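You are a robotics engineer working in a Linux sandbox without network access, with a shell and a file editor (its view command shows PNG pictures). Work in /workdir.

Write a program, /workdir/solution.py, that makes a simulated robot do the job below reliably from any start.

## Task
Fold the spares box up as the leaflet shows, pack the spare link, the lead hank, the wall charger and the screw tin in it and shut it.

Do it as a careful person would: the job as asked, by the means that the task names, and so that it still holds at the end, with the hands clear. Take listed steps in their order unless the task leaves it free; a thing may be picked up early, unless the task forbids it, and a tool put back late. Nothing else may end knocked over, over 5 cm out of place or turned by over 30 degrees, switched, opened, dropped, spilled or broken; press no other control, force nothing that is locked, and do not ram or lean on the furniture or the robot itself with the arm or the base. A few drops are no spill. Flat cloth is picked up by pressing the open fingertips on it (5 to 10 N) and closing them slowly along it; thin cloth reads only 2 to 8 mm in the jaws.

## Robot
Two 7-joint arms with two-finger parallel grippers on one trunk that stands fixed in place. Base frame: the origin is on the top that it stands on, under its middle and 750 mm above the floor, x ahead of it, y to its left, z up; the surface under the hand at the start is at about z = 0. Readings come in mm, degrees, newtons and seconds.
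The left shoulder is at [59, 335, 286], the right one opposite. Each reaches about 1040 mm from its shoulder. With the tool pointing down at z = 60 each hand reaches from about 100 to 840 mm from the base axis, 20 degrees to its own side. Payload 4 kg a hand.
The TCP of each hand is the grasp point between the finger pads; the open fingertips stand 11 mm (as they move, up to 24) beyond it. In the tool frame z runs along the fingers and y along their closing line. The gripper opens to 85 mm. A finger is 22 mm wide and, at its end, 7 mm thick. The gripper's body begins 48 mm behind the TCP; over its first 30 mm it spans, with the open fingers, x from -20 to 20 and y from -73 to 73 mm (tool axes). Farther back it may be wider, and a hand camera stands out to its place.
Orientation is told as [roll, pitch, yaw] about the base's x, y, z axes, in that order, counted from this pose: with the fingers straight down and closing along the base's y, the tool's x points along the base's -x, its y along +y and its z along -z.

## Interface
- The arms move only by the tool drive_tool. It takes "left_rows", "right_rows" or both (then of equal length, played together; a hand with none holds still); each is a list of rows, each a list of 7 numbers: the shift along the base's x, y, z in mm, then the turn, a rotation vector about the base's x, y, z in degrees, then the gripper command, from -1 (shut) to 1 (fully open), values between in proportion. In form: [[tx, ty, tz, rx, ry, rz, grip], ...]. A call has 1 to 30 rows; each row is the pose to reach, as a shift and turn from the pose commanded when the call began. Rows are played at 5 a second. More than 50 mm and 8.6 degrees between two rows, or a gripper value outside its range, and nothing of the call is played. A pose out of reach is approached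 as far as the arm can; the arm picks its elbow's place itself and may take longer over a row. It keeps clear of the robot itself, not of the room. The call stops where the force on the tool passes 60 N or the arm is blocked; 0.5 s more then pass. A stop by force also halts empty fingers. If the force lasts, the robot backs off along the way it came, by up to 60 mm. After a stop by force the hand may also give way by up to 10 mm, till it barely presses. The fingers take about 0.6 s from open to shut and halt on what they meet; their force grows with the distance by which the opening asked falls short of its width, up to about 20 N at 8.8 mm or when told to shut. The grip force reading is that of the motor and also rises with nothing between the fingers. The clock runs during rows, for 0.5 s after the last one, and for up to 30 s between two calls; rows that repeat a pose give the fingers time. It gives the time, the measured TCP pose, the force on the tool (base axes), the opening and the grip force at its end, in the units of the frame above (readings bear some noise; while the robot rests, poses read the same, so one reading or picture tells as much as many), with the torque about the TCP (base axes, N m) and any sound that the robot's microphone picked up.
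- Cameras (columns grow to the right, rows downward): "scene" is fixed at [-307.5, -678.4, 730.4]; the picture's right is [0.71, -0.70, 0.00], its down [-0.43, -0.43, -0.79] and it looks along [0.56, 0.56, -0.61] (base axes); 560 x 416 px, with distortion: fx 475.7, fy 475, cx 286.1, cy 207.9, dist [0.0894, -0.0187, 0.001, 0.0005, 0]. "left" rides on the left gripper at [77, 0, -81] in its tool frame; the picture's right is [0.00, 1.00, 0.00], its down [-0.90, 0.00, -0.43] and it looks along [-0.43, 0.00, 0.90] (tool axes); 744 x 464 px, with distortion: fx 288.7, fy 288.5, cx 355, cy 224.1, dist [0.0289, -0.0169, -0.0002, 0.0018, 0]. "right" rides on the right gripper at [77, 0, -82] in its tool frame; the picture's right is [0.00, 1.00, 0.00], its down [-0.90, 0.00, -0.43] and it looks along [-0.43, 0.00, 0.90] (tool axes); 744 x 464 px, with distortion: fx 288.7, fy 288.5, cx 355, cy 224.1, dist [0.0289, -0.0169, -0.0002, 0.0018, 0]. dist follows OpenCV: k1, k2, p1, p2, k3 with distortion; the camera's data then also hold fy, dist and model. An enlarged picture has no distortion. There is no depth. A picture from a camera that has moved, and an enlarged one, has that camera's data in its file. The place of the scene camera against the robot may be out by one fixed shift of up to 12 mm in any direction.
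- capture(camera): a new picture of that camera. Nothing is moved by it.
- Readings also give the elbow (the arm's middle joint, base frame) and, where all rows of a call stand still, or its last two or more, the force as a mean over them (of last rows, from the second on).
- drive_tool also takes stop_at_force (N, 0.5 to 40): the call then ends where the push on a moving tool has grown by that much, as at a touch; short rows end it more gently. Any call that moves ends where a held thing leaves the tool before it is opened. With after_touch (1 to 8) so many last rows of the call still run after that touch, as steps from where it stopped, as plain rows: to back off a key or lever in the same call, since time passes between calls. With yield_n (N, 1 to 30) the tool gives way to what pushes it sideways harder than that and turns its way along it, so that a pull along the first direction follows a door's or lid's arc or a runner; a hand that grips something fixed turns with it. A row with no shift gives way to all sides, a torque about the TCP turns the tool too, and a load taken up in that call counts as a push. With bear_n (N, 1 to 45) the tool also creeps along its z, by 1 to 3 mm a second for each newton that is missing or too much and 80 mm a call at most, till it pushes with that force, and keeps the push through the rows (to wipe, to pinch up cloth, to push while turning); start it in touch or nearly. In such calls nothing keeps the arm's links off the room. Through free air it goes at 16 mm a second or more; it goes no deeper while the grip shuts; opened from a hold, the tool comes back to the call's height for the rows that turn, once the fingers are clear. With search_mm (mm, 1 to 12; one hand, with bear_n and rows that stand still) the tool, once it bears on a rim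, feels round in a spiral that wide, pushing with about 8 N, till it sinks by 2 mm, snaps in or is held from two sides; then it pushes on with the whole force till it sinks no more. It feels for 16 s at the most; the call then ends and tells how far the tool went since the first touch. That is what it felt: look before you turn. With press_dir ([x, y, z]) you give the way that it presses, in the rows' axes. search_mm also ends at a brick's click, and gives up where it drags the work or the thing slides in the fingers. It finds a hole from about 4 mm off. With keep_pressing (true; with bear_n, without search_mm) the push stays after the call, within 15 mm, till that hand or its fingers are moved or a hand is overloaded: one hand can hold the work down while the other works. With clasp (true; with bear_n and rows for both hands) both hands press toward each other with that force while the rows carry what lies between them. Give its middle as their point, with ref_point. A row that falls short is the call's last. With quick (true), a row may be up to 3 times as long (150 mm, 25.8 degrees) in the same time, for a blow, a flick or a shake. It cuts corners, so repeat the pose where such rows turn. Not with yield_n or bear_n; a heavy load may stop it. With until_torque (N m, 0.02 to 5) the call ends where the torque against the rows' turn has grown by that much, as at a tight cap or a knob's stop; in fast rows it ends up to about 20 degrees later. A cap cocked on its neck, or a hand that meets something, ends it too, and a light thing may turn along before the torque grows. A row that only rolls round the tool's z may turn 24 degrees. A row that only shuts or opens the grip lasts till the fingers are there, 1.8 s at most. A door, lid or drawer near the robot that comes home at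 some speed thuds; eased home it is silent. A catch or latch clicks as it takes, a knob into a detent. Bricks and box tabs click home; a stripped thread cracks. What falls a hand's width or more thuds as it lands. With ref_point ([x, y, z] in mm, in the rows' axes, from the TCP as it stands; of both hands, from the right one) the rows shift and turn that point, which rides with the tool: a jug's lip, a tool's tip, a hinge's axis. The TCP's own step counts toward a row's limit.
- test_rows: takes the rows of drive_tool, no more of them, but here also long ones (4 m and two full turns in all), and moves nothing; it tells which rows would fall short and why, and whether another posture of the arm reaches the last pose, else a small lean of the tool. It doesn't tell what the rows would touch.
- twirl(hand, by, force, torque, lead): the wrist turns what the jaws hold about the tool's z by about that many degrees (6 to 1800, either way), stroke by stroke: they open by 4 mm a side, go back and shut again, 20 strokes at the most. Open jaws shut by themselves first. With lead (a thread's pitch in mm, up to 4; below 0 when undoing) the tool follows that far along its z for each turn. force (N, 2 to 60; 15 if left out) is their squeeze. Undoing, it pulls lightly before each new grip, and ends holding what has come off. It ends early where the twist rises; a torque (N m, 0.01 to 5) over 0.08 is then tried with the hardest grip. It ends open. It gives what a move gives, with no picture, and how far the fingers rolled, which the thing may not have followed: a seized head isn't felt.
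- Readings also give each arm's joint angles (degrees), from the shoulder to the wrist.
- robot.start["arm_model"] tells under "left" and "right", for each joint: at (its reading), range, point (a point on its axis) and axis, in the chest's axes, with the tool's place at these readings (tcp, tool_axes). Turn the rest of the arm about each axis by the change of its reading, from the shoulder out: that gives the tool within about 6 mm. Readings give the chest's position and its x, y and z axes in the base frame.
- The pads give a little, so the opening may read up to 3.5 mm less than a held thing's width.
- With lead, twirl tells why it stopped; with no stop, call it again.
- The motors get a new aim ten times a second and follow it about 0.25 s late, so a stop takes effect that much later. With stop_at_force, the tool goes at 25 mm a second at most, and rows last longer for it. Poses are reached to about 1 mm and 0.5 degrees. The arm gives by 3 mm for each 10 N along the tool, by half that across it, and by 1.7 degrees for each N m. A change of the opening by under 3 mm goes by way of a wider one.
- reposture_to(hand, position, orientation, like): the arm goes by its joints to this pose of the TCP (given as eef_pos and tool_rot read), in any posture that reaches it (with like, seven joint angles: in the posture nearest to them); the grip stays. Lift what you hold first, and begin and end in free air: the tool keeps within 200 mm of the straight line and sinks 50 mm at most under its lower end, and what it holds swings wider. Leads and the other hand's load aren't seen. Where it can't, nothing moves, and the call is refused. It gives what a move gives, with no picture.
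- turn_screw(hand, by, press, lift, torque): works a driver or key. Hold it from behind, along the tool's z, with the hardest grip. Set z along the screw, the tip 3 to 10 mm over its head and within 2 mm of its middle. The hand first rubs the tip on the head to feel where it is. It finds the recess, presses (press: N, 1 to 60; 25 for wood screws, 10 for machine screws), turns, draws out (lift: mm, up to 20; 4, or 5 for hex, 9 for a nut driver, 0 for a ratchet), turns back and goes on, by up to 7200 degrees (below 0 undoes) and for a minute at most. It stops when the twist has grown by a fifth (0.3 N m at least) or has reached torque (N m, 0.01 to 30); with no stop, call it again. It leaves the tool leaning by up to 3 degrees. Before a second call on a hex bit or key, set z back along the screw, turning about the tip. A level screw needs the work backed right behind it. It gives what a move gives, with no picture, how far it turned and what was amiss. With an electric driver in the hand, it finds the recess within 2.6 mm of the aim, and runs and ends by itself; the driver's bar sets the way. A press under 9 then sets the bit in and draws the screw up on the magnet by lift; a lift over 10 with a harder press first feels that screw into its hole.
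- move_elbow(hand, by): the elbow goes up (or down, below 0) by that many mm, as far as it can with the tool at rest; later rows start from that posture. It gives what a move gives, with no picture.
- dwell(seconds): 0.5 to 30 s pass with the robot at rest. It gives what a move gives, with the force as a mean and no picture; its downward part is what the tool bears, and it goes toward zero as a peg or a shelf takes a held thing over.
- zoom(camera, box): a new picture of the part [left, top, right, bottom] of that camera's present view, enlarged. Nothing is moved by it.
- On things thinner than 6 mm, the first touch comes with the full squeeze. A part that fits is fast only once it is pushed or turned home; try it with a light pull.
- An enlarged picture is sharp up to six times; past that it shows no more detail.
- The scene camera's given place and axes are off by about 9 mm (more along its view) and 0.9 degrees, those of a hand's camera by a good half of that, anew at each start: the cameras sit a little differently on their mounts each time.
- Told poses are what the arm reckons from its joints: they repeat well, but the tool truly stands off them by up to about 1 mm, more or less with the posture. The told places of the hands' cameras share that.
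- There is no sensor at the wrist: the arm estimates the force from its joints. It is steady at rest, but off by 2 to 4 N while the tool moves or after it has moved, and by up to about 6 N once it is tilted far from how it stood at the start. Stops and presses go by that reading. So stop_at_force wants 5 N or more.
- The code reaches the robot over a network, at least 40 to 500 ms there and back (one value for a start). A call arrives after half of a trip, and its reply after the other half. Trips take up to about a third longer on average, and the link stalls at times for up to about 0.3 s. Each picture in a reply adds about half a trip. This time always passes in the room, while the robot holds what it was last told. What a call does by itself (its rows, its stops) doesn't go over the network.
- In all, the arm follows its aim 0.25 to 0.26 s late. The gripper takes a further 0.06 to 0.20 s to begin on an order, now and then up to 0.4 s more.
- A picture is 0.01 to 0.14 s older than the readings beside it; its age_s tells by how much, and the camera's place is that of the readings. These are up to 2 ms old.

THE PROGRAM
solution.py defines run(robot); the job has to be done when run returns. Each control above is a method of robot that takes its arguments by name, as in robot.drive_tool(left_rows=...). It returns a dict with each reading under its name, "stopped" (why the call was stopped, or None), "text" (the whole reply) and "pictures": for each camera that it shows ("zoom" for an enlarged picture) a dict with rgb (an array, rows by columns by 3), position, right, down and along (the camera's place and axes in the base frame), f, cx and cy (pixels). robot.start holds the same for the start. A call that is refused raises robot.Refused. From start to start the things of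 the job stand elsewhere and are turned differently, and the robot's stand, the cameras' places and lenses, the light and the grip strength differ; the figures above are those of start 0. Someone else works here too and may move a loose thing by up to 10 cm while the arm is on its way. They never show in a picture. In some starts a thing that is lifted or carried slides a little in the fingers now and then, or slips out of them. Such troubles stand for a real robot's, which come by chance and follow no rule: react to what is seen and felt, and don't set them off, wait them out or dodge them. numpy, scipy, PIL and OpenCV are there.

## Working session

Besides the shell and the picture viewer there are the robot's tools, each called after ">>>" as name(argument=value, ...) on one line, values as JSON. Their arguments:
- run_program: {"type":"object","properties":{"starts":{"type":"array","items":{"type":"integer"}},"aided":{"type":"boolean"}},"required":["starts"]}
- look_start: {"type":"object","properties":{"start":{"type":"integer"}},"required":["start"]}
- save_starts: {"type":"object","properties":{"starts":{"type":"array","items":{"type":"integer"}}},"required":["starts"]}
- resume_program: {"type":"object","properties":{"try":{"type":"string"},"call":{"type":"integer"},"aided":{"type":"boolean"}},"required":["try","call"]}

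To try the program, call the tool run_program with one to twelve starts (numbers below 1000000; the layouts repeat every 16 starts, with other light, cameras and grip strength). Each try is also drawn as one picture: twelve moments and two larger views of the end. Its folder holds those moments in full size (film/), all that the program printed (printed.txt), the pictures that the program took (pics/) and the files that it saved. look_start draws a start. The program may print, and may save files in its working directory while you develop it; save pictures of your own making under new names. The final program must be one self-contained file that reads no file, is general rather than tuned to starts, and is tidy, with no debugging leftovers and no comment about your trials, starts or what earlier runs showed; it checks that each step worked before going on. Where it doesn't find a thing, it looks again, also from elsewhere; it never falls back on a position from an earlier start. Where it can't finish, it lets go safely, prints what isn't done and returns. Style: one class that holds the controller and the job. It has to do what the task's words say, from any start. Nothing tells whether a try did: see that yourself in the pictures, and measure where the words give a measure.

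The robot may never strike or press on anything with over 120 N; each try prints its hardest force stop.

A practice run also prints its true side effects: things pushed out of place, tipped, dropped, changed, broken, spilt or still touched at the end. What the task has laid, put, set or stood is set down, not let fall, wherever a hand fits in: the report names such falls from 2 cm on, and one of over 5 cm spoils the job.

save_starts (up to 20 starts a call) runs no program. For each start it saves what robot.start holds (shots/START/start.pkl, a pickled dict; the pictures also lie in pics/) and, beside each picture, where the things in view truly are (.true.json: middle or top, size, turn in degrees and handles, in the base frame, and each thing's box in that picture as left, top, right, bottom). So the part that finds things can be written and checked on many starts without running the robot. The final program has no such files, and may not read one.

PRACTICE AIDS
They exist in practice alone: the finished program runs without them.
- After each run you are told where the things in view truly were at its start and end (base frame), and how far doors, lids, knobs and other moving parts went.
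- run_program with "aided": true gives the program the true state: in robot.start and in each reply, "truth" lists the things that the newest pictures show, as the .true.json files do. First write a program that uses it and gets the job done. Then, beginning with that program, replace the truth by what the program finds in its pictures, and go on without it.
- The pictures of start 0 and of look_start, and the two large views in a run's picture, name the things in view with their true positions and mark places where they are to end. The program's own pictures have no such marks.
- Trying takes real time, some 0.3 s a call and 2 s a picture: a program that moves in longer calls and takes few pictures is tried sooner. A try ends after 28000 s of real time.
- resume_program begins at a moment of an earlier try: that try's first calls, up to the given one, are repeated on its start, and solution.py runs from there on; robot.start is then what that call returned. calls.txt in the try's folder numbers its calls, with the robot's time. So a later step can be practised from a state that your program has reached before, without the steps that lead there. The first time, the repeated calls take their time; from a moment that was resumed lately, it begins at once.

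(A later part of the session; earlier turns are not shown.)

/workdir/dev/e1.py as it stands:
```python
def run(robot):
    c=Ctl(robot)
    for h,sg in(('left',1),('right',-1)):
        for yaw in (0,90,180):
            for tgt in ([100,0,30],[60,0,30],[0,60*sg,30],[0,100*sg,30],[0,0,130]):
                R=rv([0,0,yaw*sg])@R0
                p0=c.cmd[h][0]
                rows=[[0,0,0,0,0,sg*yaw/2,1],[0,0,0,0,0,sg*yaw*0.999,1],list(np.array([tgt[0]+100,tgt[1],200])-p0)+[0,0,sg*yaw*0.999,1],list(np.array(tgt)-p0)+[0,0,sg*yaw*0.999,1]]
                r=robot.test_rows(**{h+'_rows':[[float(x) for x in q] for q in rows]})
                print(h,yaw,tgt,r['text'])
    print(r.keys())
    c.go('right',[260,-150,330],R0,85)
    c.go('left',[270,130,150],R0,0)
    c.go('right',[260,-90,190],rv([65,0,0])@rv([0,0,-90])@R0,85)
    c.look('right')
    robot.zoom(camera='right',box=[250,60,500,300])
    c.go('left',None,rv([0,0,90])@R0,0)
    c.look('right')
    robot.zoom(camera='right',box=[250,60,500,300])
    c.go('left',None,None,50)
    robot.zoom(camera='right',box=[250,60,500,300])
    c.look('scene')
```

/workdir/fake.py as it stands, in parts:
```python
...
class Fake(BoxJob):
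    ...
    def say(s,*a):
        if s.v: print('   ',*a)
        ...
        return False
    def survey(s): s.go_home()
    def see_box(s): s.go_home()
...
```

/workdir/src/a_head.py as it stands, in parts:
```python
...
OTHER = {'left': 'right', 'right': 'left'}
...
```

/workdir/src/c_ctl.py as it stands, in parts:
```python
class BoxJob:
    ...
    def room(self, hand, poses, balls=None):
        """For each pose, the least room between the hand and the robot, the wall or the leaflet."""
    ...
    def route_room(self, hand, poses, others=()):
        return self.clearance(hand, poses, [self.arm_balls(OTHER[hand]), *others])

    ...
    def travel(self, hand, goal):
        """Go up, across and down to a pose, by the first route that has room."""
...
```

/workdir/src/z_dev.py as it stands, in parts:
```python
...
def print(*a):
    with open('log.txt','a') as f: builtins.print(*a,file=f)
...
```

```bash
cd /workdir; cat runs/003_start8/pics/010_zoom.json; echo; cat runs/003_start8/pics/008_left.json; echo;  cat runs/056_start9/pics/221_zoom.json; echo; grep -n zoom dev/e1.py | head; python3 - <<'E'
import pickle
for n in range(16):
    s=pickle.load(open(f'/workdir/shots/{n}/start.pkl','rb')); print(n,s['left_eef_pos'],s['left_tool_rot'],s['right_eef_pos'],s['right_tool_rot'], s['pictures']['scene']['position'])
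print({k:(v if k!='rgb' else v.shape) for k,v in s['pictures']['left'].items()})
E
grep -l "someone\|Someone" -r runs/*/*.txt | head; sed -n 1,60p dev/base.py
```

```text
{"position": [135.4, 38.4, 333.0], "right": [0.0012, 1.0, -0.0016], "down": [0.9023, -0.0004, 0.431], "along": [0.431, -0.002, -0.9023], "f": 445.9, "cx": 412.4, "cy": 344.5, "age_s": 0.087}
{"position": [135.1, 38.4, 332.9], "right": [0.0014, 1.0, -0.0016], "down": [0.902, -0.0006, 0.4317], "along": [0.4317, -0.0021, -0.902], "f": 288.7, "cx": 355.0, "cy": 224.1, "fy": 288.5, "dist": [0.0289, -0.0169, -0.0002, 0.0018, 0], "model": "radial", "age_s": 0.094}
{"position": [-453.3, 460.0, 359.7], "right": [-0.67, -0.7423, 0.0], "down": [-0.2108, 0.1902, -0.9588], "along": [0.7118, -0.6424, -0.2839], "f": 2049.4, "cx": 568.2, "cy": -14.3, "age_s": 0.1}
16:    robot.zoom(camera='right',box=[250,60,500,300])
19:    robot.zoom(camera='right',box=[250,60,500,300])
21:    robot.zoom(camera='right',box=[250,60,500,300])
0 [432.5, 157.7, 341.8] [-0.1, -0.1, 0.1] [385.5, -250.8, 317.3] [0.0, 0.0, 0.0] [-307.5 -678.4  730.4]
1 [429.0, 333.9, 319.1] [0.0, -0.1, 0.0] [375.9, -18.3, 264.8] [0.1, 0.0, 0.1] [-166.9 -159.9 1016. ]
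2 [404.9, 218.2, 324.0] [0.0, 0.0, 0.0] [494.5, -225.7, 284.8] [0.0, 0.0, 0.0] [-95.2  -3.7 776.9]
3 [452.1, 85.4, 231.8] [0.0, 0.0, 0.0] [539.9, -378.5, 241.3] [0.0, -0.1, 0.0] [847.1 993.  864. ]
4 [435.5, 150.4, 249.2] [0.0, -0.1, 0.1] [433.3, -154.4, 248.8] [0.0, 0.0, 0.0] [ -449.1 -1119.   1336.7]
5 [370.9, 61.3, 278.4] [0.0, 0.0, 0.0] [444.2, -312.5, 237.2] [-0.1, 0.0, 0.0] [-369.5  432.9 1088.2]
6 [371.7, 60.3, 315.1] [-0.1, 0.0, 0.0] [334.9, -315.9, 284.0] [0.0, -0.1, -0.1] [ -845.2 -1608.6  1462.8]
7 [425.4, 174.7, 341.6] [0.0, 0.0, -0.1] [396.0, -233.7, 341.5] [0.0, 0.0, 0.0] [-549.  -841.8  984.9]
8 [372.5, 54.0, 250.8] [0.0, 0.0, 0.0] [388.8, -245.3, 318.5] [0.0, -0.1, 0.0] [-185.  -905.6 1069.2]
9 [434.2, 151.5, 328.8] [0.0, 0.2, 0.1] [413.0, -201.3, 332.6] [0.0, 0.0, 0.0] [-453.3  460.   359.7]
10 [453.3, 73.9, 232.1] [0.0, 0.1, 0.1] [483.5, -248.6, 331.0] [0.0, 0.0, -0.1] [ 483.4  846.7 1169.5]
11 [402.3, 223.9, 341.5] [0.1, -0.1, -0.2] [426.4, -171.5, 291.4] [0.0, 0.0, 0.0] [ -717.5 -1239.1  1055.9]
12 [374.0, 39.6, 311.8] [-0.1, 0.0, -0.1] [382.9, -254.4, 309.2] [0.1, -0.1, 0.0] [-277.8  430.8  624.8]
13 [371.1, 63.6, 305.7] [0.0, 0.0, 0.0] [362.0, -283.3, 342.2] [-0.1, -0.2, 0.0] [ -517.9 -1211.9  1183.7]
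14 [441.7, 130.7, 323.1] [0.1, -0.2, -0.2] [476.3, -262.5, 300.8] [0.0, -0.1, -0.1] [1052.4  897.1 1358.3]
15 [370.2, 67.0, 277.6] [-0.1, -0.1, 0.0] [398.8, -228.9, 290.1] [0.0, 0.0, 0.1] [-753.6  764.1 1244.7]
{'position': array([292.9,  67. , 359.9]), 'right': array([-0.0018,  1.    , -0.0016]), 'down': array([0.9018, 0.0023, 0.4322]), 'along': array([ 4.322e-01, -7.000e-04, -9.018e-01]), 'f': 288.7, 'cx': 355.0, 'cy': 224.1, 'fy': 288.5, 'dist': array([ 0.0289, -0.0169, -0.0002,  0.0018,  0.    ]), 'model': 'radial', 'age_s': 0.04, 'rgb': (464, 744, 3)}
import numpy as np, cv2, pickle, json
from scipy.spatial.transform import Rotation as Rot
R0 = np.diag([-1.0, 1.0, -1.0])
def rot_of(rpy):
    return Rot.from_euler('xyz', rpy, degrees=True).as_matrix() @ R0
def rv(v): return Rot.from_rotvec(np.radians(v)).as_matrix()
def project(cam, P):
    d = np.asarray(P, float) - cam['position']
    z = d @ np.asarray(cam['along']); z = np.maximum(z, 1e-3)
    x = d @ np.asarray(cam['right']) / z; y = d @ np.asarray(cam['down']) / z
    if cam.get('dist') is not None:
        k1,k2,p1,p2,k3 = cam['dist']
        r2 = np.minimum(x*x+y*y, 2.5)
        s = 1+r2*(k1+r2*(k2+r2*k3))
        x, y = x*s+2*p1*x*y+p2*(r2+2*x*x), y*s+p1*(r2+2*y*y)+2*p2*x*y
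    return np.stack([cam['f']*x+cam['cx'], cam.get('fy',cam['f'])*y+cam['cy']], -1)
def ortho(cam, origin, ex, ey, w, h, res):
    u,v = np.meshgrid(np.arange(int(w/res))*res, np.arange(int(h/res))*res)
    P = np.asarray(origin,float)+u[...,None]*np.asarray(ex,float)+v[...,None]*np.asarray(ey,float)
    uv = project(cam,P).astype(np.float32)
    return cv2.remap(cam['rgb'],uv[...,0],uv[...,1],cv2.INTER_CUBIC)
def loadpic(p):
    from PIL import Image
    c = json.load(open(p[:-4]+'.json')); 
    for k in ('position','right','down','along'): c[k]=np.array(c[k])
    c['rgb']=np.array(Image.open(p).convert('RGB')); return c
```

```bash
cd /workdir; export OMP_NUM_THREADS=1; (python3 fake.py 0 1 2 3 4 5 6 7 > /tmp/f1.txt 2>&1 &) ; python3 fake.py 8 9 10 11 12 13 14 15 > /tmp/f2.txt 2>&1; sleep 20; cat /tmp/f1.txt /tmp/f2.txt
```

```text
0 ok calls 209 rows 1881 cpu 17 [155.  28.   0.] ['drag', 'move', 'move', 'link', 'hank', 'charger', 'tin']
1 TROUBLE the right hand has no free way calls 105 rows 944 cpu 14 [229.  95.   0.] ['move', 'move']
2 ok calls 220 rows 1989 cpu 17 [175.  28.   0.] ['drag', 'move', 'move', 'link', 'hank', 'charger', 'tin', 'move']
3 TROUBLE the left hand has no free way calls 166 rows 1553 cpu 17 [127.  28.   0.] ['charger', 'move', 'move', 'link']
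4 ok calls 214 rows 1958 cpu 16 [155.  28.   0.] ['move', 'move', 'link', 'hank', 'charger', 'tin']
5 ok calls 222 rows 1956 cpu 18 [155.  28.   0.] ['hank', 'move', 'move', 'link', 'hank', 'charger', 'tin']
6 ok calls 224 rows 1985 cpu 19 [155.  28.   0.] ['hank', 'move', 'move', 'link', 'hank', 'charger', 'tin']
8 ok calls 214 rows 1968 cpu 17 [155.  28.   0.] ['move', 'move', 'link', 'hank', 'charger', 'tin']
9 ok calls 224 rows 1958 cpu 17 [155.  28.   0.] ['hank', 'move', 'move', 'link', 'hank', 'charger', 'tin']
10 ok calls 235 rows 2169 cpu 19 [175.  28.   0.] ['drag', 'move', 'tin', 'move', 'link', 'hank', 'charger', 'tin', 'move']
11 ok calls 214 rows 1935 cpu 16 [155.  28.   0.] ['move', 'move', 'link', 'hank', 'charger', 'tin']
12 TROUBLE the right hand has no free way calls 24 rows 169 cpu 4 [139.4 -43.9  -0.8] ['hank']
13 TROUBLE the right hand has no free way calls 22 rows 147 cpu 4 [190.4 -43.3  20.1] ['link']
14 ok calls 237 rows 2125 cpu 19 [175.  28.   0.] ['charger', 'move', 'move', 'link', 'hank', 'charger', 'tin', 'move']
15 ok calls 210 rows 1867 cpu 18 [155.  28.   0.] ['move', 'move', 'link', 'hank', 'charger', 'tin']
```

```bash
cd /workdir; export OMP_NUM_THREADS=1; cat /tmp/f1.txt | tail -1; python3 - <<'E'
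import re
s=open('fake.py').read()
s=s.replace("    def survey(s)","""    def travel(s,hand,goal):
        try: super().travel(hand,goal)
        except Trouble:
            s.say('NO WAY',hand,s.aim[hand],goal,'other',s.aim[OTHER[hand]],s.route_room(hand,[s.aim[hand]]),s.route_room(hand,[goal]),s.room(hand,goal)); raise
    def survey(s)""")
open('fake.py','w').write(s)
E
(python3 fake.py 1 12 v > /tmp/f1.txt 2>&1 &) ; python3 fake.py 3 13 v > /tmp/f2.txt 2>&1; sleep 3; cat /tmp/f1.txt /tmp/f2.txt | cut -c1-260
```

```text
7 ok calls 215 rows 1970 cpu 17 [155.  28.   0.] ['move', 'move', 'link', 'hank', 'charger', 'tin']
    == right side
    cast right [ -20.  -112.1   30.4    0.     0.    -4.8   60. ] [20.  50.  27.1  0.   0.   0.   0. ] 0.7s
    == left side
    move [194.5  44.3  -0.2] -> [212.  65.  -8.]
    cast left [ 45.  112.1  30.4   0.    0.    4.8  60. ] [  0.  -50.   27.1   0.    0.    0.    0. ] 1.3s
    == left back ear
    cast left [ 88.5 121.4  32.    0.    0.    3.   36. ] [-25.  -45.   27.1   0.    0.    0.    0. ] 1.9s
    == left front ear
    cast left [-83.3 116.9  27.3   0.   14.   -9.   36. ] [ 28.3 -48.3  26.7 225.    8.   -8.    0. ] 1.5s
    == right back ear
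    move [212.  65.  -8.] -> [222.  95.   0.]
    cast right [  91.9 -117.9   28.8  180.     9.     6.    36. ] [ 0.  45.  27.1  0.   0.   0.   0. ] 2.4s
    == right front ear
    cast right [ -88.5 -121.4   32.   180.     0.    -3.    36. ] [ 25.   45.   27.1 180.    0.    0.    0. ] 1.6s
    == inner wall
    cast left [-124.   -12.    30.4   90.    -4.8    0.    60. ] [ 24.6 -31.6  25.3 180.   16.  -16.    0. ] 2.1s
    == front wall
    cast left [-92.3 -12.   41.4  90.   -4.8   0.   60. ] [ 24.6 -31.6  25.3 270.   16.  -16.    0. ] 2.0s
    NO WAY right [253.6  63.4  11.3 -90.   16.  -16.    0. ] [165.9 170.8  76.4 -90.    0.   14.    0. ] other [166.9  83.   36.1  90.    0.    0.    0. ] 11.46194115958172 -26.856580117108635 [25.1]
1 TROUBLE the right hand has no free way calls 105 rows 944 cpu 16 [229.  95.   0.] ['move', 'move']
    == left side
    cast left [ 45.  112.1  30.4   0.    0.    4.8  60. ] [ 26.6 -53.3  26.  225.   16.   -8.    0. ] 0.8s
    == right side
    move [139.4 -43.9  -0.8] -> [222.  28.   0.]
    carry lead hank [212. 143.   4.] 12 ('right', array([212. , 143. ,  28.9,   4. ,   0. ,   0. ,  33. ]), array([300. , 240. ,  27.9,   0. ,   0. ,   0. ,  33. ])) 0.6s
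    NO WAY right [300.  240.   27.9   0.    0.    0.   44. ] [ 210. -190.  330.    0.    0.    0.    0.] other [300. 330. 330.   0.   0.   0.   0.] -8.754248373361271 123.0703393275854 [123.1]
12 TROUBLE the right hand has no free way calls 24 rows 169 cpu 4 [139.4 -43.9  -0.8] ['hank']
    == right side
    cast left [ -45.  -112.1   30.4 -180.     0.    -4.8   60. ] [ 20.   50.   27.1 180.    0.    0.    0. ] 0.7s
    == left side
    move [166.3 -21.1 175.7] -> [222.  28. 180.]
    carry wall charger [152. 163. 111.] 12 ('right', array([ 152. ,  163. ,   28.8, -249. ,    0. ,    0. ,   34. ]), array([ 175. ,  240. ,   27.8, -180. ,    0. ,    0. ,   34. ])) 0.5s
    move [166.3 -21.1 175.7] -> [222.  28. 180.]
    cast right [-20.  112.1  30.4 180.    0.    4.8  60. ] [-23.3 -56.6  26.  225.   -8.  -16.    0. ] 1.3s
    == left back ear
    cast right [ 88.5 119.   30.1   0.    0.   -3.   36. ] [-25.  -62.   27.1   0.    0.    0.    0. ] 1.7s
    == left front ear
    cast right [-88.5 121.4  32.  180.    0.    3.   36. ] [ 25.  -45.   27.1 180.    0.    0.    0. ] 1.4s
    == right back ear
    cast left [  85.  -117.9   28.8  180.    -9.     6.    36. ] [-25.   48.4  26.9 180.    0.    8.    0. ] 1.3s
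    == right front ear
    cast left [ -88.5 -121.4   32.   180.     0.    -3.    36. ] [ 25.   45.   27.1 180.    0.    0.    0. ] 1.4s
    == inner wall
    cast right [-124.    35.    30.4  270.    -4.8    0.    60. ] [ 24.6  -3.3  26.  180.   16.   -8.    0. ] 2.1s
    == front wall
    cast right [-92.3  35.   41.4  90.   -4.8   0.   60. ] [ 24.6  -3.3  26.  180.   16.   -8.    0. ] 2.1s
    == left lid wing
    move [208.  28. 180.] -> [132.  28.   0.]
    cast left [176.   97.7  30.4   0.    0.    4.8  60. ] [185.  -53.4  26.9 315.    0.   -8.    0. ] 0.5s
    == right lid wing
    cast right [176.  -97.7  30.4   0.    0.   -4.8  60. ] [185.   53.4  26.9  45.    0.    8.    0. ] 0.2s
    == lid flap
    cast left [234.9  30.   30.4 -90.    4.8   0.   60. ] [153.4 -53.3  26.    0.  -16.   -8.    0. ] 0.8s
    carry spare link [ 236. -241.  164.] 1 ('left', array([ 236. , -241. ,   28.3,  164. ,    0. ,    0. ,   19. ]), array([162. ,   3. ,  30.3,  90. ,   0. ,   0. ,  19. ])) 0.3s
    NO WAY left [210. 190. 330.   0.   0.   0.   0.] [ 236. -241.  120.  164.    0.    0.   35.] other [ 300. -330.  330.    0.    0.    0.    0.] 123.0703393275854 1.712912076366493 [96.1]
3 TROUBLE the left hand has no free way calls 166 rows 1553 cpu 18 [127.  28.   0.] ['charger', 'move', 'move', 'link']
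    == left side
    cast left [ 20.  112.1  30.4   0.    0.    4.8  60. ] [ 20.  -53.4  26.9 315.    0.   -8.    0. ] 0.6s
    == right side
    move [190.4 -43.3  20.1] -> [222.  28.   0.]
    carry spare link [ 65. 154.  12.] 12 ('right', array([ 65. , 154. ,  28.3,  12. ,   0. ,   0. ,  19. ]), array([200. , 255. ,  27.3,   0. ,   0. ,   0. ,  19. ])) 0.7s
    NO WAY right [200.  255.   27.3   0.    0.    0.   30. ] [ 210. -190.  330.    0.    0.    0.    0.] other [300. 330. 330.   0.   0.   0.   0.] 18.615414616580097 114.65949518769222 [114.7]
13 TROUBLE the right hand has no free way calls 22 rows 147 cpu 5 [190.4 -43.3  20.1] ['link']
```

```bash
cd /workdir; ls; wc -l src/*; cat src/a_head.py src/b_model.py
```

```text
dev
fake.py
lg.sh
mk.sh
mk2.sh
mon.py
off.py
pics
runs
shots
solution.py
src
src_bak1
start0
  199 src/a_head.py
   48 src/b_model.py
  291 src/c_ctl.py
  176 src/d_ops.py
  104 src/e_things.py
   97 src/g_job.py
    8 src/t1.py
   11 src/t2.py
    7 src/t3.py
    2 src/t4.py
    4 src/t5.py
    8 src/t6.py
   14 src/t7.py
   16 src/t8.py
   10 src/t9.py
   85 src/z_dev.py
 1080 total
"""Fold the spares box from its flat blank, pack it and shut it.

Lengths are in mm, angles in degrees. The box frame has its origin under the middle of the
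floor, u toward the lid and v to the left of that; a box pose is (x, y, direction of u).
A hand pose is (x, y, z, yaw, lean_x, lean_y, opening), where the lean tells how far the wrist
tilts toward x and y.
"""
import itertools
from collections import namedtuple

import cv2
import numpy as np
from scipy.optimize import least_squares
from scipy.spatial.transform import Rotation

HANDS = ('left', 'right')
SIGN = {'left': 1, 'right': -1}
OTHER = {'left': 'right', 'right': 'left'}
TOOL_DOWN = np.diag([-1.0, 1.0, -1.0])
WRIST_BACK = 309.5          # from the TCP to the middle of the wrist
LEAST_REACH = 248           # the arm cannot bring its wrist nearer to its shoulder
YAW_RANGE = (-28, 285)      # of the left hand; the right one mirrors it
HOME = (210, 190, 330)      # where the left hand waits and looks at the box; the right one mirrors it
PARK = (300, 330, 330)      # where it leaves the whole table to the other hand

# The blank: where its creases lie and how wide its panels are.
CARD = 3.0
END = 66.6                  # floor middle to the front and back creases
SIDE = 96.45                # floor middle to the side creases
EAR = 63.2                  # floor middle to the ear creases
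WALL = 38.0
LID = 123.0
WING, WING_WIDTH = 92.0, 28.0
FLAP_WIDTH = 29.6
FRONT_WIDTH = 79.7          # front wall, wall top and inner wall together
RIM = 41.0                  # height of the finished walls

# The things to pack, in their order: size, and pose in the box.
THINGS = {
    'spare link': ((109, 19, 16), (35, -25, 90)),
    'lead hank': ((92, 33, 22), (1.5, 53, 0)),
    'wall charger': ((44, 34, 22), (-13, -52, 90)),
    'screw tin': ((35, 35, 18), (-13, 2, 90)),
}
CARRY_Z = 48                # the underside of a carried thing just clears the walls

# A piece of two-handed work, in the box frame: ways to do it (each a cost and a list of strokes),
# poses in which the other hand may hold the box down, balls that the moving card sweeps through,
# and what both hands do after the strokes.
Work = namedtuple('Work', 'ways holds swept then', defaults=((), None))


class Trouble(Exception):
    """A step could not be done as meant."""


class Slipped(Trouble):
    """What the hand carried has left it."""


def sin(a):
    return np.sin(np.radians(a))


def cos(a):
    return np.cos(np.radians(a))


def wrap(a, period=360):
    return (a + period / 2) % period - period / 2


def turn(vector):
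    """Matrix of a rotation vector, or matrices of many."""
    return Rotation.from_rotvec(np.radians(vector)).as_matrix()


def spin(points, a):
    """Plane points turned about the origin."""
    return np.asarray(points, float) @ np.array([[cos(a), sin(a)], [-sin(a), cos(a)]])


def to_base(points, frame):
    """Points (plane or spatial) of a frame (x, y, angle) in the base frame."""
    points = np.array(points, float)
    points[..., :2] = spin(points[..., :2], frame[2]) + frame[:2]
    return points


def from_base(points, frame):
    return spin(np.asarray(points, float)[..., :2] - frame[:2], -frame[2])


def tool_axes(poses):
    poses = np.asarray(poses, float)
    zero = np.zeros(poses.shape[:-1])
    lean = turn(np.stack([-poses[..., 5], poses[..., 4], zero], -1))
    return lean @ turn(np.stack([zero, zero, poses[..., 3]], -1)) @ TOOL_DOWN


def tip_length(opening):
    """How far the fingertips stand beyond the TCP."""
    return np.sqrt(57.5 ** 2 - (opening / 2 - 5.6) ** 2) - 33.1


def tip_pose(tip, yaw, lean=(0, 0), opening=0, pad=(0, 0)):
    """The pose with the middle of the fingertips at tip, or the pad that lies toward pad."""
    pose = np.array([0, 0, 0, yaw, *lean, opening], float)
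    axes = tool_axes(pose)
    offset = np.sign(axes[:2, 1] @ pad) * opening / 2
    pose[:3] = np.asarray(tip) - axes @ [0, offset, tip_length(opening)]
    return pose


def holds_at(spots, yaws=range(0, 360, 45), leans=(0, -8, 8, -16, 16)):
    """Poses with the shut fingertips on any of the spots."""
    return np.array([tip_pose(spot, yaw, lean) for spot in spots for yaw in yaws
                     for lean in itertools.product(leans, (0, -8, 8, -16, 16))])


def placed(hand, poses, frame):
    """Poses of a frame in the base frame, their yaw wound into the hand's range."""
    poses = to_base(poses, frame)
    poses[..., 4:6] = spin(poses[..., 4:6], frame[2])
    middle = SIGN[hand] * np.mean(YAW_RANGE)
    poses[..., 3] = middle + wrap(poses[..., 3] + frame[2] - middle)
    return poses


def changed(pose, **values):
    pose = np.array(pose, float)
    for name, value in values.items():
        pose[('x', 'y', 'z', 'yaw', 'lean_x', 'lean_y', 'opening').index(name)] = value
    return pose


def in_steps(start, poses, step=35.0):
    """Rows along the poses, none too long or too sharply turned."""
    rows = []
    for pose in np.asarray(poses, float):
        change = pose - start
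        count = int(max(np.linalg.norm(change[:3]) / step, np.linalg.norm(change[3:6]) / 7.5) - 1e-6) + 1
        rows += [np.append(start[:6] + change[:6] * k / count, pose[6]) for k in range(1, count + 1)]
        start = pose
    return np.array(rows)


def hand_balls(poses):
    """Balls (x, y, z, radius) that enclose the hand, its camera and the wrist at each pose."""
    poses = np.atleast_2d(np.asarray(poses, float))
    opening = poses[:, 6]
    share, tip = opening / 85, tip_length(opening)
    balls = [(0, 0, -105, 40), (0, 0, -145, 46), (0, 0, -190, 47), (0, 0, -235, 47), (0, 0, -280, 48),
             (0, 0, -320, 52), (-40, 0, -85, 22), (-40, 0, -108, 22), (80, 0, -93, 24), (52, 0, -108, 12)]
    for side in (1, -1):
        balls += [(0, side * (opening / 2 + 4), tip - 11, 11), (0, side * (opening / 2 + 4), tip - 30, 12),
                  (0, side * 15, -65, 25), (55, side * 25, -160, 28),
                  (0, side * (20 + 42 * share), -22 - 18 * share, 15),
                  (0, side * (36 + 26 * share), -42 - 19 * share, 15),
                  (0, side * (52 + 10 * share), -62 - 20 * share, 15)]
    balls = np.stack([np.stack(np.broadcast_arrays(*ball, opening)[:4], -1) for ball in balls], 1)
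    balls[..., :3] = poses[:, None, :3] + np.einsum('nij,nkj->nki', tool_axes(poses), balls[..., :3])
    return balls


def gaps(balls, others):
    """For each set of balls, its least distance from any of the others."""
    others = others.reshape(-1, 4)
    flat = balls.reshape(-1, 4)
    square = (flat[:, :3] ** 2).sum(1)[:, None] + (others[:, :3] ** 2).sum(1) - 2 * flat[:, :3] @ others[:, :3].T
    apart = (np.sqrt(np.maximum(square, 0)) - others[:, 3]).min(1) - flat[:, 3]
    return apart.reshape(balls.shape[:-1]).min(-1)


def wrists(poses):
    return poses[..., :3] - WRIST_BACK * tool_axes(poses)[..., 2]


def outside(points, frame, size):
    """How far plane points lie outside a rectangle about a frame's origin (below 0 inside)."""
    over = np.abs(from_base(points, frame)) - np.asarray(size[:2]) / 2
    return np.linalg.norm(np.maximum(over, 0), axis=-1) + np.minimum(over.max(-1), 0)


def along_outline(corners, step):
    """Points along a closed outline."""
    corners = np.asarray(corners, float)
    return np.vstack([np.linspace(a, b, int(np.linalg.norm(b - a) / step) + 1, endpoint=False)
                      for a, b in zip(corners, np.roll(corners, -1, 0))])


def mirrored(half):
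    return [*half, *[(u, -v) for u, v in half[::-1]]]


def thing_balls(name, pose, bottom=0):
    length, width, height = THINGS[name][0]
    along = np.linspace(-1, 1, 2 + length // 25) * (length - width) / 2
    return np.array([(*to_base([u, 0], pose), bottom + height / 2, width / 2 + 2) for u in along])


# Each crease: the crease that carries it, a point on it and the way from it to its panel, and
# that panel's outline; all as on the flat blank. The floor is carried by nothing.
FLOOR = mirrored([(-END, 97), (END, 97)])
CREASES = {
    'front wall': (None, (-END, 0), (-1, 0), mirrored([(-104.5, 97.3), (-END, 97.3)])),
    'wall top': ('front wall', (-104.5, 0), (-1, 0), mirrored([(-111.1, 92.7), (-104.5, 92.7)])),
    'inner wall': ('wall top', (-111.1, 0), (-1, 0), mirrored([(-146.3, 90), (-111.1, 92.7)])),
    'back wall': (None, (END, 0), (1, 0), mirrored([(END, 97.3), (104.5, 97.3)])),
    'lid': ('back wall', (104.5, 0), (1, 0), mirrored([(104.5, WING), (227.5, WING)])),
    'lid flap': ('lid', (227.5, 0), (1, 0), mirrored([(227.5, 87), (257.1, 80)])),
}
for _name, _side in (('left', 1), ('right', -1)):
    for _part, _parent, _point, _out, _outline in (
            ('side', None, (0, SIDE), (0, 1), [(-EAR, SIDE), (-EAR, 134.7), (EAR, 134.7), (EAR, SIDE)]),
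            ('front ear', _name + ' side', (-EAR, 0), (-1, 0), [(-EAR, 99), (-112, 99), (-112, 122), (-92.5, 132.5), (-EAR, 132.5)]),
            ('back ear', _name + ' side', (EAR, 0), (1, 0), [(EAR, 100), (EAR, 133), (89.5, 133), (109, 123.5), (109, 100)]),
            ('lid wing', 'lid', (0, WING), (0, 1), [(111, WING), (144, 120), (209, 120), (220, WING)])):
        CREASES[f'{_name} {_part}'] = (_parent, *[np.multiply(p, (1, _side)) for p in (_point, _out, _outline)])

LEAFLET = (193.0, 420.0, 268.0)     # it stands like a tent: width, length of its ridge, height


def ear_name(side, end):
    return f"{'left' if side > 0 else 'right'} {'back' if end > 0 else 'front'} ear"


def from_leaflet(points, leaflet):
    """How far points lie from the standing leaflet."""
    width, length, height = LEAFLET
    across, along = np.moveaxis(np.abs(from_base(points, leaflet)), -1, 0)
    slope = ((across - width / 2) * height + points[..., 2] * width / 2) / np.hypot(height, width / 2)
    over = np.stack([np.maximum(slope, points[..., 2] - height), along - length / 2], -1)
    return np.linalg.norm(np.maximum(over, 0), axis=-1) + np.minimum(over.max(-1), 0)


def panels(angles, depth=CARD / 2):
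    """The panels' outlines in the box frame with the creases at these angles, at a depth in the card."""
    frames = {None: (np.eye(3), np.zeros(3))}
    outlines = [np.column_stack([FLOOR, [depth] * len(FLOOR)])]
    for name, (parent, point, out, outline) in CREASES.items():
        axes, origin = frames[parent]
        point = np.array([*point, CARD / 2])
        bend = turn(np.multiply((out[1], -out[0], 0), angles[name]))
        frames[name] = axes, origin = axes @ bend, origin + axes @ (point - bend @ point)
        outlines.append(np.column_stack([outline, [depth] * len(outline)]) @ axes.T + origin)
    return outlines
```

```bash
cd /workdir; cat src/c_ctl.py
```

```text
class BoxJob:
    """The controller of both arms and the job that it does."""

    def __init__(self, robot):
        self.robot = robot
        self.state = robot.start
        self.aim = {}                   # the pose last commanded to each hand
        for hand in HANDS:
            self.aim[hand] = np.array([0, 0, 0, 0, 0, 0, min(self.state[hand + '_gripper_width'], 85.0)])
            self.aim[hand] = self.measured(hand)
        self.heard = ''
        self.box = None                 # pose of the box
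        self.angles = dict.fromkeys(CREASES, 0.0)
        self.things = {}                # pose of each thing that lies on the table
        self.leaflet = None
        self.wall_x = self.edge_x = np.inf
        self.unsure = set()             # creases that were worked on since they were last seen
        self.packed = []
        self.load = None                # the hand that carries something

    # ------------------------------------------------------------------ moving the arms

    def measured(self, hand):
        axes = Rotation.from_euler('xyz', self.state[hand + '_tool_rot'], degrees=True).as_matrix()
        up = axes[:, 2]
        lean = np.degrees(np.arccos(np.clip(up[2], -1, 1))) * up[:2] / max(np.linalg.norm(up[:2]), 1e-9)
        level = turn([lean[1], -lean[0], 0]) @ axes
        last = self.aim[hand]
        yaw = last[3] + wrap(np.degrees(np.arctan2(level[1, 0], level[0, 0])) - last[3])
        return np.array([*self.state[hand + '_eef_pos'], yaw, *lean, last[6]])

    def rows(self, hand, poses):
        start = self.aim[hand]
        turns = Rotation.from_matrix(tool_axes(poses) @ tool_axes(start).T).as_rotvec(degrees=True)
        return np.column_stack([poses[:, :3] - start[:3], turns, poses[:, 6] / 42.5 - 1]).tolist()

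    def go(self, hand, poses, step=35.0, carrying=False, **options):
        """Lead a hand along the poses. True if a touch that was asked for has ended the move."""
        path = in_steps(self.aim[hand], poses, step)
        other, kept = OTHER[hand], self.aim[OTHER[hand]]
        while len(path):
            part = path[:20]
            rows = {hand + '_rows': self.rows(hand, part)}
            if self.aim[other] is not kept:
                rows[other + '_rows'] = self.rows(other, np.tile(kept, (len(part), 1)))
            self.state = self.robot.drive_tool(**rows, **options)
            text, stopped = self.state['text'], self.state['stopped']
            self.heard += ' '.join(line for line in text.splitlines() if line.startswith('heard'))
            if not stopped and 'short by' not in text:
                self.aim[hand], self.aim[other], path = part[-1], kept, path[20:]
                continue
            self.aim = {each: self.measured(each) for each in HANDS}
            if not stopped:
                raise Trouble(f'the {hand} arm cannot reach its pose')
            if 'held thing left' in stopped:
                if carrying:
                    raise Slipped(f'the {hand} hand has lost what it held')
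                row = int(stopped.split('row ')[1].split()[0])
                self.aim[hand][6] = part[row - 1, 6]
                path = in_steps(self.aim[hand], path[row - 1:], step)
            elif 'stop_at_force' in options:
                return True
            else:
                raise Trouble(stopped)
        return False

    def room(self, hand, poses, balls=None):
        """For each pose, the least room between the hand and the robot, the wall or the leaflet."""
        poses = np.atleast_2d(poses)
        balls = hand_balls(poses) if balls is None else balls
        x, y, z, radius = np.moveaxis(balls, -1, 0)
        room = np.minimum(np.hypot(x, y) - np.where(z - radius < 100, 38, 22), self.wall_x - x)
        room = np.minimum(room, np.hypot(np.hypot(x - 60, np.abs(y) - 330), np.maximum(z - 300, 0)) - 52)
        if self.leaflet is not None:
            room = np.minimum(room, from_leaflet(balls, self.leaflet))
        reach = np.linalg.norm(wrists(poses) - [60, 330 * SIGN[hand], 286], axis=1) - LEAST_REACH
        yaw = SIGN[hand] * poses[:, 3]
        twist = np.where((yaw < YAW_RANGE[0]) | (yaw > YAW_RANGE[1]), -np.inf, np.inf)
        return np.min([(room - radius).min(1), reach, twist], axis=0)

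    def arm_balls(self, hand):
        """Balls that enclose a whole arm as it stands."""
        joints = [np.array([60, 330 * SIGN[hand], 286]), np.array(self.state[hand + '_elbow']), wrists(self.aim[hand])]
        links = np.vstack([np.linspace(a, b, 9) for a, b in zip(joints, joints[1:])])
        return np.vstack([hand_balls(self.aim[hand])[0], np.column_stack([links, np.full(len(links), 50)])])

    def card_balls(self, above):
        """Balls along the edges of the card, as far as it stands above a height, in the box frame."""
        points = np.vstack([along_outline(panel, 12) for panel in panels(self.angles)])
        points = np.vstack([points[points[:, 2] > above], [0, 0, -1000]])
        return np.column_stack([points, np.full(len(points), 6)])

    def box_balls(self, above):
        return to_base(self.card_balls(above), self.box)

    def clearance(self, hand, poses, others):
        """The least room along a route, some more balls counted."""
        path = in_steps(poses[0], poses, 25)
        balls = hand_balls(path)
        return min(self.room(hand, path, balls).min(), gaps(balls, np.vstack(others)).min())

    def route_room(self, hand, poses, others=()):
        return self.clearance(hand, poses, [self.arm_balls(OTHER[hand]), *others])

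    @staticmethod
    def home(hand, place=HOME):
        return np.array([place[0], place[1] * SIGN[hand], place[2], 0, 0, 0, 0.0])

    def travel(self, hand, goal):
        """Go up, across and down to a pose, by the first route that has room."""
        start = self.aim[hand]
        card = [] if self.box is None else [self.box_balls(5)]
        enough = min(self.route_room(hand, [start]), self.route_room(hand, [goal]), 11) - 1
        stops = [None, *itertools.product((250, 160, 340), SIGN[hand] * np.array([110, 200, 20, -80]))]
        best, top = None, -np.inf
        for stop, rise, sink in itertools.product(stops, (140, 230, 330), (140, 230, 330)):
            up, over = changed(start, z=max(rise, start[2])), changed(goal, z=max(sink, goal[2]))
            via = [changed(pose, x=stop[0], y=stop[1]) for pose in (up, over)] if stop else []
            room = min(self.route_room(hand, [start, up]), self.route_room(hand, [up, *via, over], card),
                       self.route_room(hand, [over, goal]))
            if room > top:
                best, top = [up, *via, over, goal], room
            if top >= enough:
                break
        if top < min(enough, 0) - 5:
            raise Trouble(f'the {hand} hand has no free way')
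        self.go(hand, best, 45)

    def go_home(self, *hands, place=HOME):
        for hand in hands or HANDS:
            if np.abs(self.aim[hand] - self.home(hand, place)).max() > 2:
                self.travel(hand, self.home(hand, place))

    # ------------------------------------------------------------------ working on the box

    def footprint(self):
        """Points round the card as it now stands, in the box frame."""
        corners = np.vstack([panel[:, :2] for panel in panels(self.angles)])
        return along_outline(cv2.convexHull(corners.astype(np.float32))[:, 0], 12)

    def box_room(self, footprint, box):
        points = to_base(footprint, box)
        room = self.wall_x - points[:, 0].max()
        if self.leaflet is not None:
            room = min(room, outside(points, self.leaflet, LEAFLET).min())
        return room

    def choices(self, work):
        """Each way to do the work with all its poses, and the holds that stay out of its way."""
        hold_balls = hand_balls(work.holds)
        card = self.card_balls(work.holds[:, 2].min() - 17)
        clear = gaps(hold_balls, np.vstack([card, *work.swept])) > -1
        holds, hold_balls = work.holds[clear], hold_balls[clear]
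        choices = []
        for cost, strokes in work.ways:
            poses = np.vstack(strokes)
            poses = np.vstack([poses, *[changed(poses[k], z=max(z, poses[k, 2])) for k in (0, -1) for z in (90, 170)]])
            poses = poses[np.unique(np.round(poses / 9), axis=0, return_index=True)[1]]
            apart = gaps(hold_balls, hand_balls(poses))
            push = strokes[0][-1][:2] - strokes[0][0][:2]
            lever = np.abs((holds[:, :2] - strokes[0][0][:2]) @ spin(push, 90)) / np.linalg.norm(push)
            costs = cost + 0.4 * np.hypot(holds[:, 4], holds[:, 5]) + 0.15 * lever
            keep = apart > 5
            if keep.any():
                choices.append((costs[keep], strokes, poses, holds[keep], hold_balls[keep], apart[keep]))
        return choices

    def cast(self, choices, box, margin):
        """The best (hand, strokes, hold) with the box at this pose, or None."""
        best, top = None, -np.inf
        for costs, strokes, poses, holds, hold_balls, apart in choices:
            for hand in HANDS:
                path = placed(hand, poses, box)
                room = self.room(hand, path).min()
                if room < margin:
                    continue
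                held = placed(OTHER[hand], holds, box)
                own_side = (SIGN[hand] * wrists(path)[:, 1]).min() - SIGN[hand] * wrists(held)[:, 1] - 40
                rooms = np.min([self.room(OTHER[hand], held, to_base(hold_balls, box)), apart + 3, own_side], axis=0)
                scores = np.minimum(np.minimum(rooms, room), 14) - costs + 0.15 * min(SIGN[hand] * path[0, 1], 0)
                scores -= 0.01 * (np.abs(held[:, 3]) + abs(path[0, 3]))
                scores[rooms < margin] = -np.inf
                if scores.max() > top:
                    best, top = (hand, strokes, holds[scores.argmax()]), scores.max()
        return best

    def stage_for(self, choices, wanted):
        """The box pose nearest to the wanted one at which the work can be done."""
        footprint = self.footprint()
        shifts = np.array(list(itertools.product(range(-100, 101, 10), range(-80, 91, 10), (0, -8, 8))), float)
        for shift in shifts[np.argsort(np.linalg.norm(shifts * [1, 1, 3], axis=1), kind='stable')]:
            box = wanted + shift
            if self.box_room(footprint, box) >= 8 and self.cast(choices, box, 8):
                return box
        raise Trouble('there is no room to work on the box')

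    def set_up(self, work, wanted):
        """Bring the box to where the work can be done and clear the table round it."""
        choices = self.choices(work)
        for _ in range(4):
            cast = abs(wrap(self.box[2] - wanted[2])) < 90 and self.cast(choices, self.box, 2)
            if not cast:
                self.move_box(self.stage_for(choices, wanted))
            elif not self.clear_table([self.box], hand_balls(placed(cast[0], np.vstack(cast[1]), self.box))):
                return cast
            self.see_box()
        raise Trouble('the box does not come to rest where it can be worked on')

    def perform(self, work, wanted):
        """One hand holds the box down while the other makes the strokes."""
        hand, strokes, hold = self.set_up(work, wanted)
        holder = OTHER[hand]
        hold = placed(holder, hold, self.box)
        self.travel(holder, changed(hold, z=hold[2] + 100))
        self.check_box(holder)
        self.go(holder, [changed(hold, z=hold[2] + dz) for dz in (20, 10, 3, -2, -8, -14)])
        self.travel(hand, placed(hand, strokes[0][0], self.box))
        box, anchor = self.box, self.measured(holder)[:2]
        for stroke in strokes:
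            self.go(hand, placed(hand, stroke, self.box))
            self.box = box + np.append(self.measured(holder)[:2] - anchor, 0)     # it slides with the holder
        if work.then:
            work.then(hand, holder)
        self.go_home(hand, holder)

    def move_box(self, goal):
        """Pinch a raised side and slide the box; to turn it round, lift it over the things."""
        swing = wrap(goal[2] - self.box[2])
        raised = [side for side, name in ((1, 'left side'), (-1, 'right side')) if self.angles[name] > 55]
        if not raised:
            return self.drag_box(goal)
        lift = 36 if abs(swing) > 90 else 0
        best, top = None, -np.inf
        for swing in ([swing, swing - 360 * np.sign(swing)] if lift else [swing]):
            boxes = self.box_path(goal, swing)
            for hand, side, u, yaw, lean in itertools.product(HANDS, raised, (35, 0, -30), (0, 180), (0, 10, -10)):
                grip = tip_pose([u, side * SIDE, 12], yaw, (lean, 0))
                path = np.array([placed(hand, grip, box) for box in boxes])
                path[:, 3] = path[0, 3] + boxes[:, 2] - boxes[0, 2]
                room = self.room(hand, [changed(pose, opening=36) for pose in path]).min()
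                score = min(room, 20) - 0.4 * abs(lean) - 0.05 * abs(u - 35)
                if room > 0 and score > top:
                    best, top = (hand, grip, side, boxes, path), score
        if best is None:
            raise Trouble('no hand can move the box')
        hand, grip, side, boxes, path = best
        if self.clear_table(boxes[-1:] if lift else boxes):
            return
        lean_out = 12 * cos(self.angles['left side' if side > 0 else 'right side'])

        def astride(pose, box, opening):
            shift = spin([0, side * (opening / 12 + lean_out / 2)], box[2])
            return changed(pose, x=pose[0] + shift[0], y=pose[1] + shift[1], opening=opening)

        self.go_home(OTHER[hand], place=PARK)
        self.travel(hand, astride(path[0], boxes[0], 36))
        self.go(hand, [astride(path[0], boxes[0], 18), path[0], path[0], path[0]])
        width = self.state[hand + '_gripper_width']
        if not 0.5 < width < 7:
            self.go(hand, [changed(path[0], opening=36)])
            self.go_home(hand)
            raise Trouble('the hand has missed the side of the box')
        path[:, 2] += lift
        end = changed(path[-1], z=path[-1, 2] - lift)
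        self.go(hand, [*path, end], 15, carrying=True)
        self.box = np.array(goal, float)
        self.go(hand, [astride(end, goal, 18), astride(end, goal, 36), astride(end, goal, 36)])
        self.go_home(hand)

    def box_path(self, goal, swing):
        """Box poses on the way to the goal. A long swing is made first, away from the post."""
        end = self.box[2] + swing
        keys = [self.box, *([(*self.box[:2], end)] if abs(swing) > 90 else []), (*goal[:2], end)]
        return np.vstack([np.linspace(a, b, int(np.abs(np.subtract(b, a)).max() / 6) + 2) for a, b in zip(keys, keys[1:])])

    def drag_box(self, goal):
        """Press both fingertips on the flat blank and slide it."""
        goal = np.array([*goal[:2], self.box[2] + np.clip(wrap(goal[2] - self.box[2]), -10, 10)])
        boxes = self.box_path(goal, goal[2] - self.box[2])
        if self.clear_table(boxes):
            return
        options = [(hand, np.array([placed(hand, tip_pose([u, 0, CARD - 4], yaw, opening=60), box) for box in boxes]))
                   for hand in HANDS for u in (45, 0) for yaw in (0, 180)]
        hand, path = max(options, key=lambda option: min(self.room(*option).min(), 20))
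        self.go_home(OTHER[hand], place=PARK)
        self.travel(hand, changed(path[0], z=path[0, 2] + 10))
        self.go(hand, [changed(path[0], z=path[0, 2] + 4), *path])
        self.box = goal
        self.go_home(hand)
```

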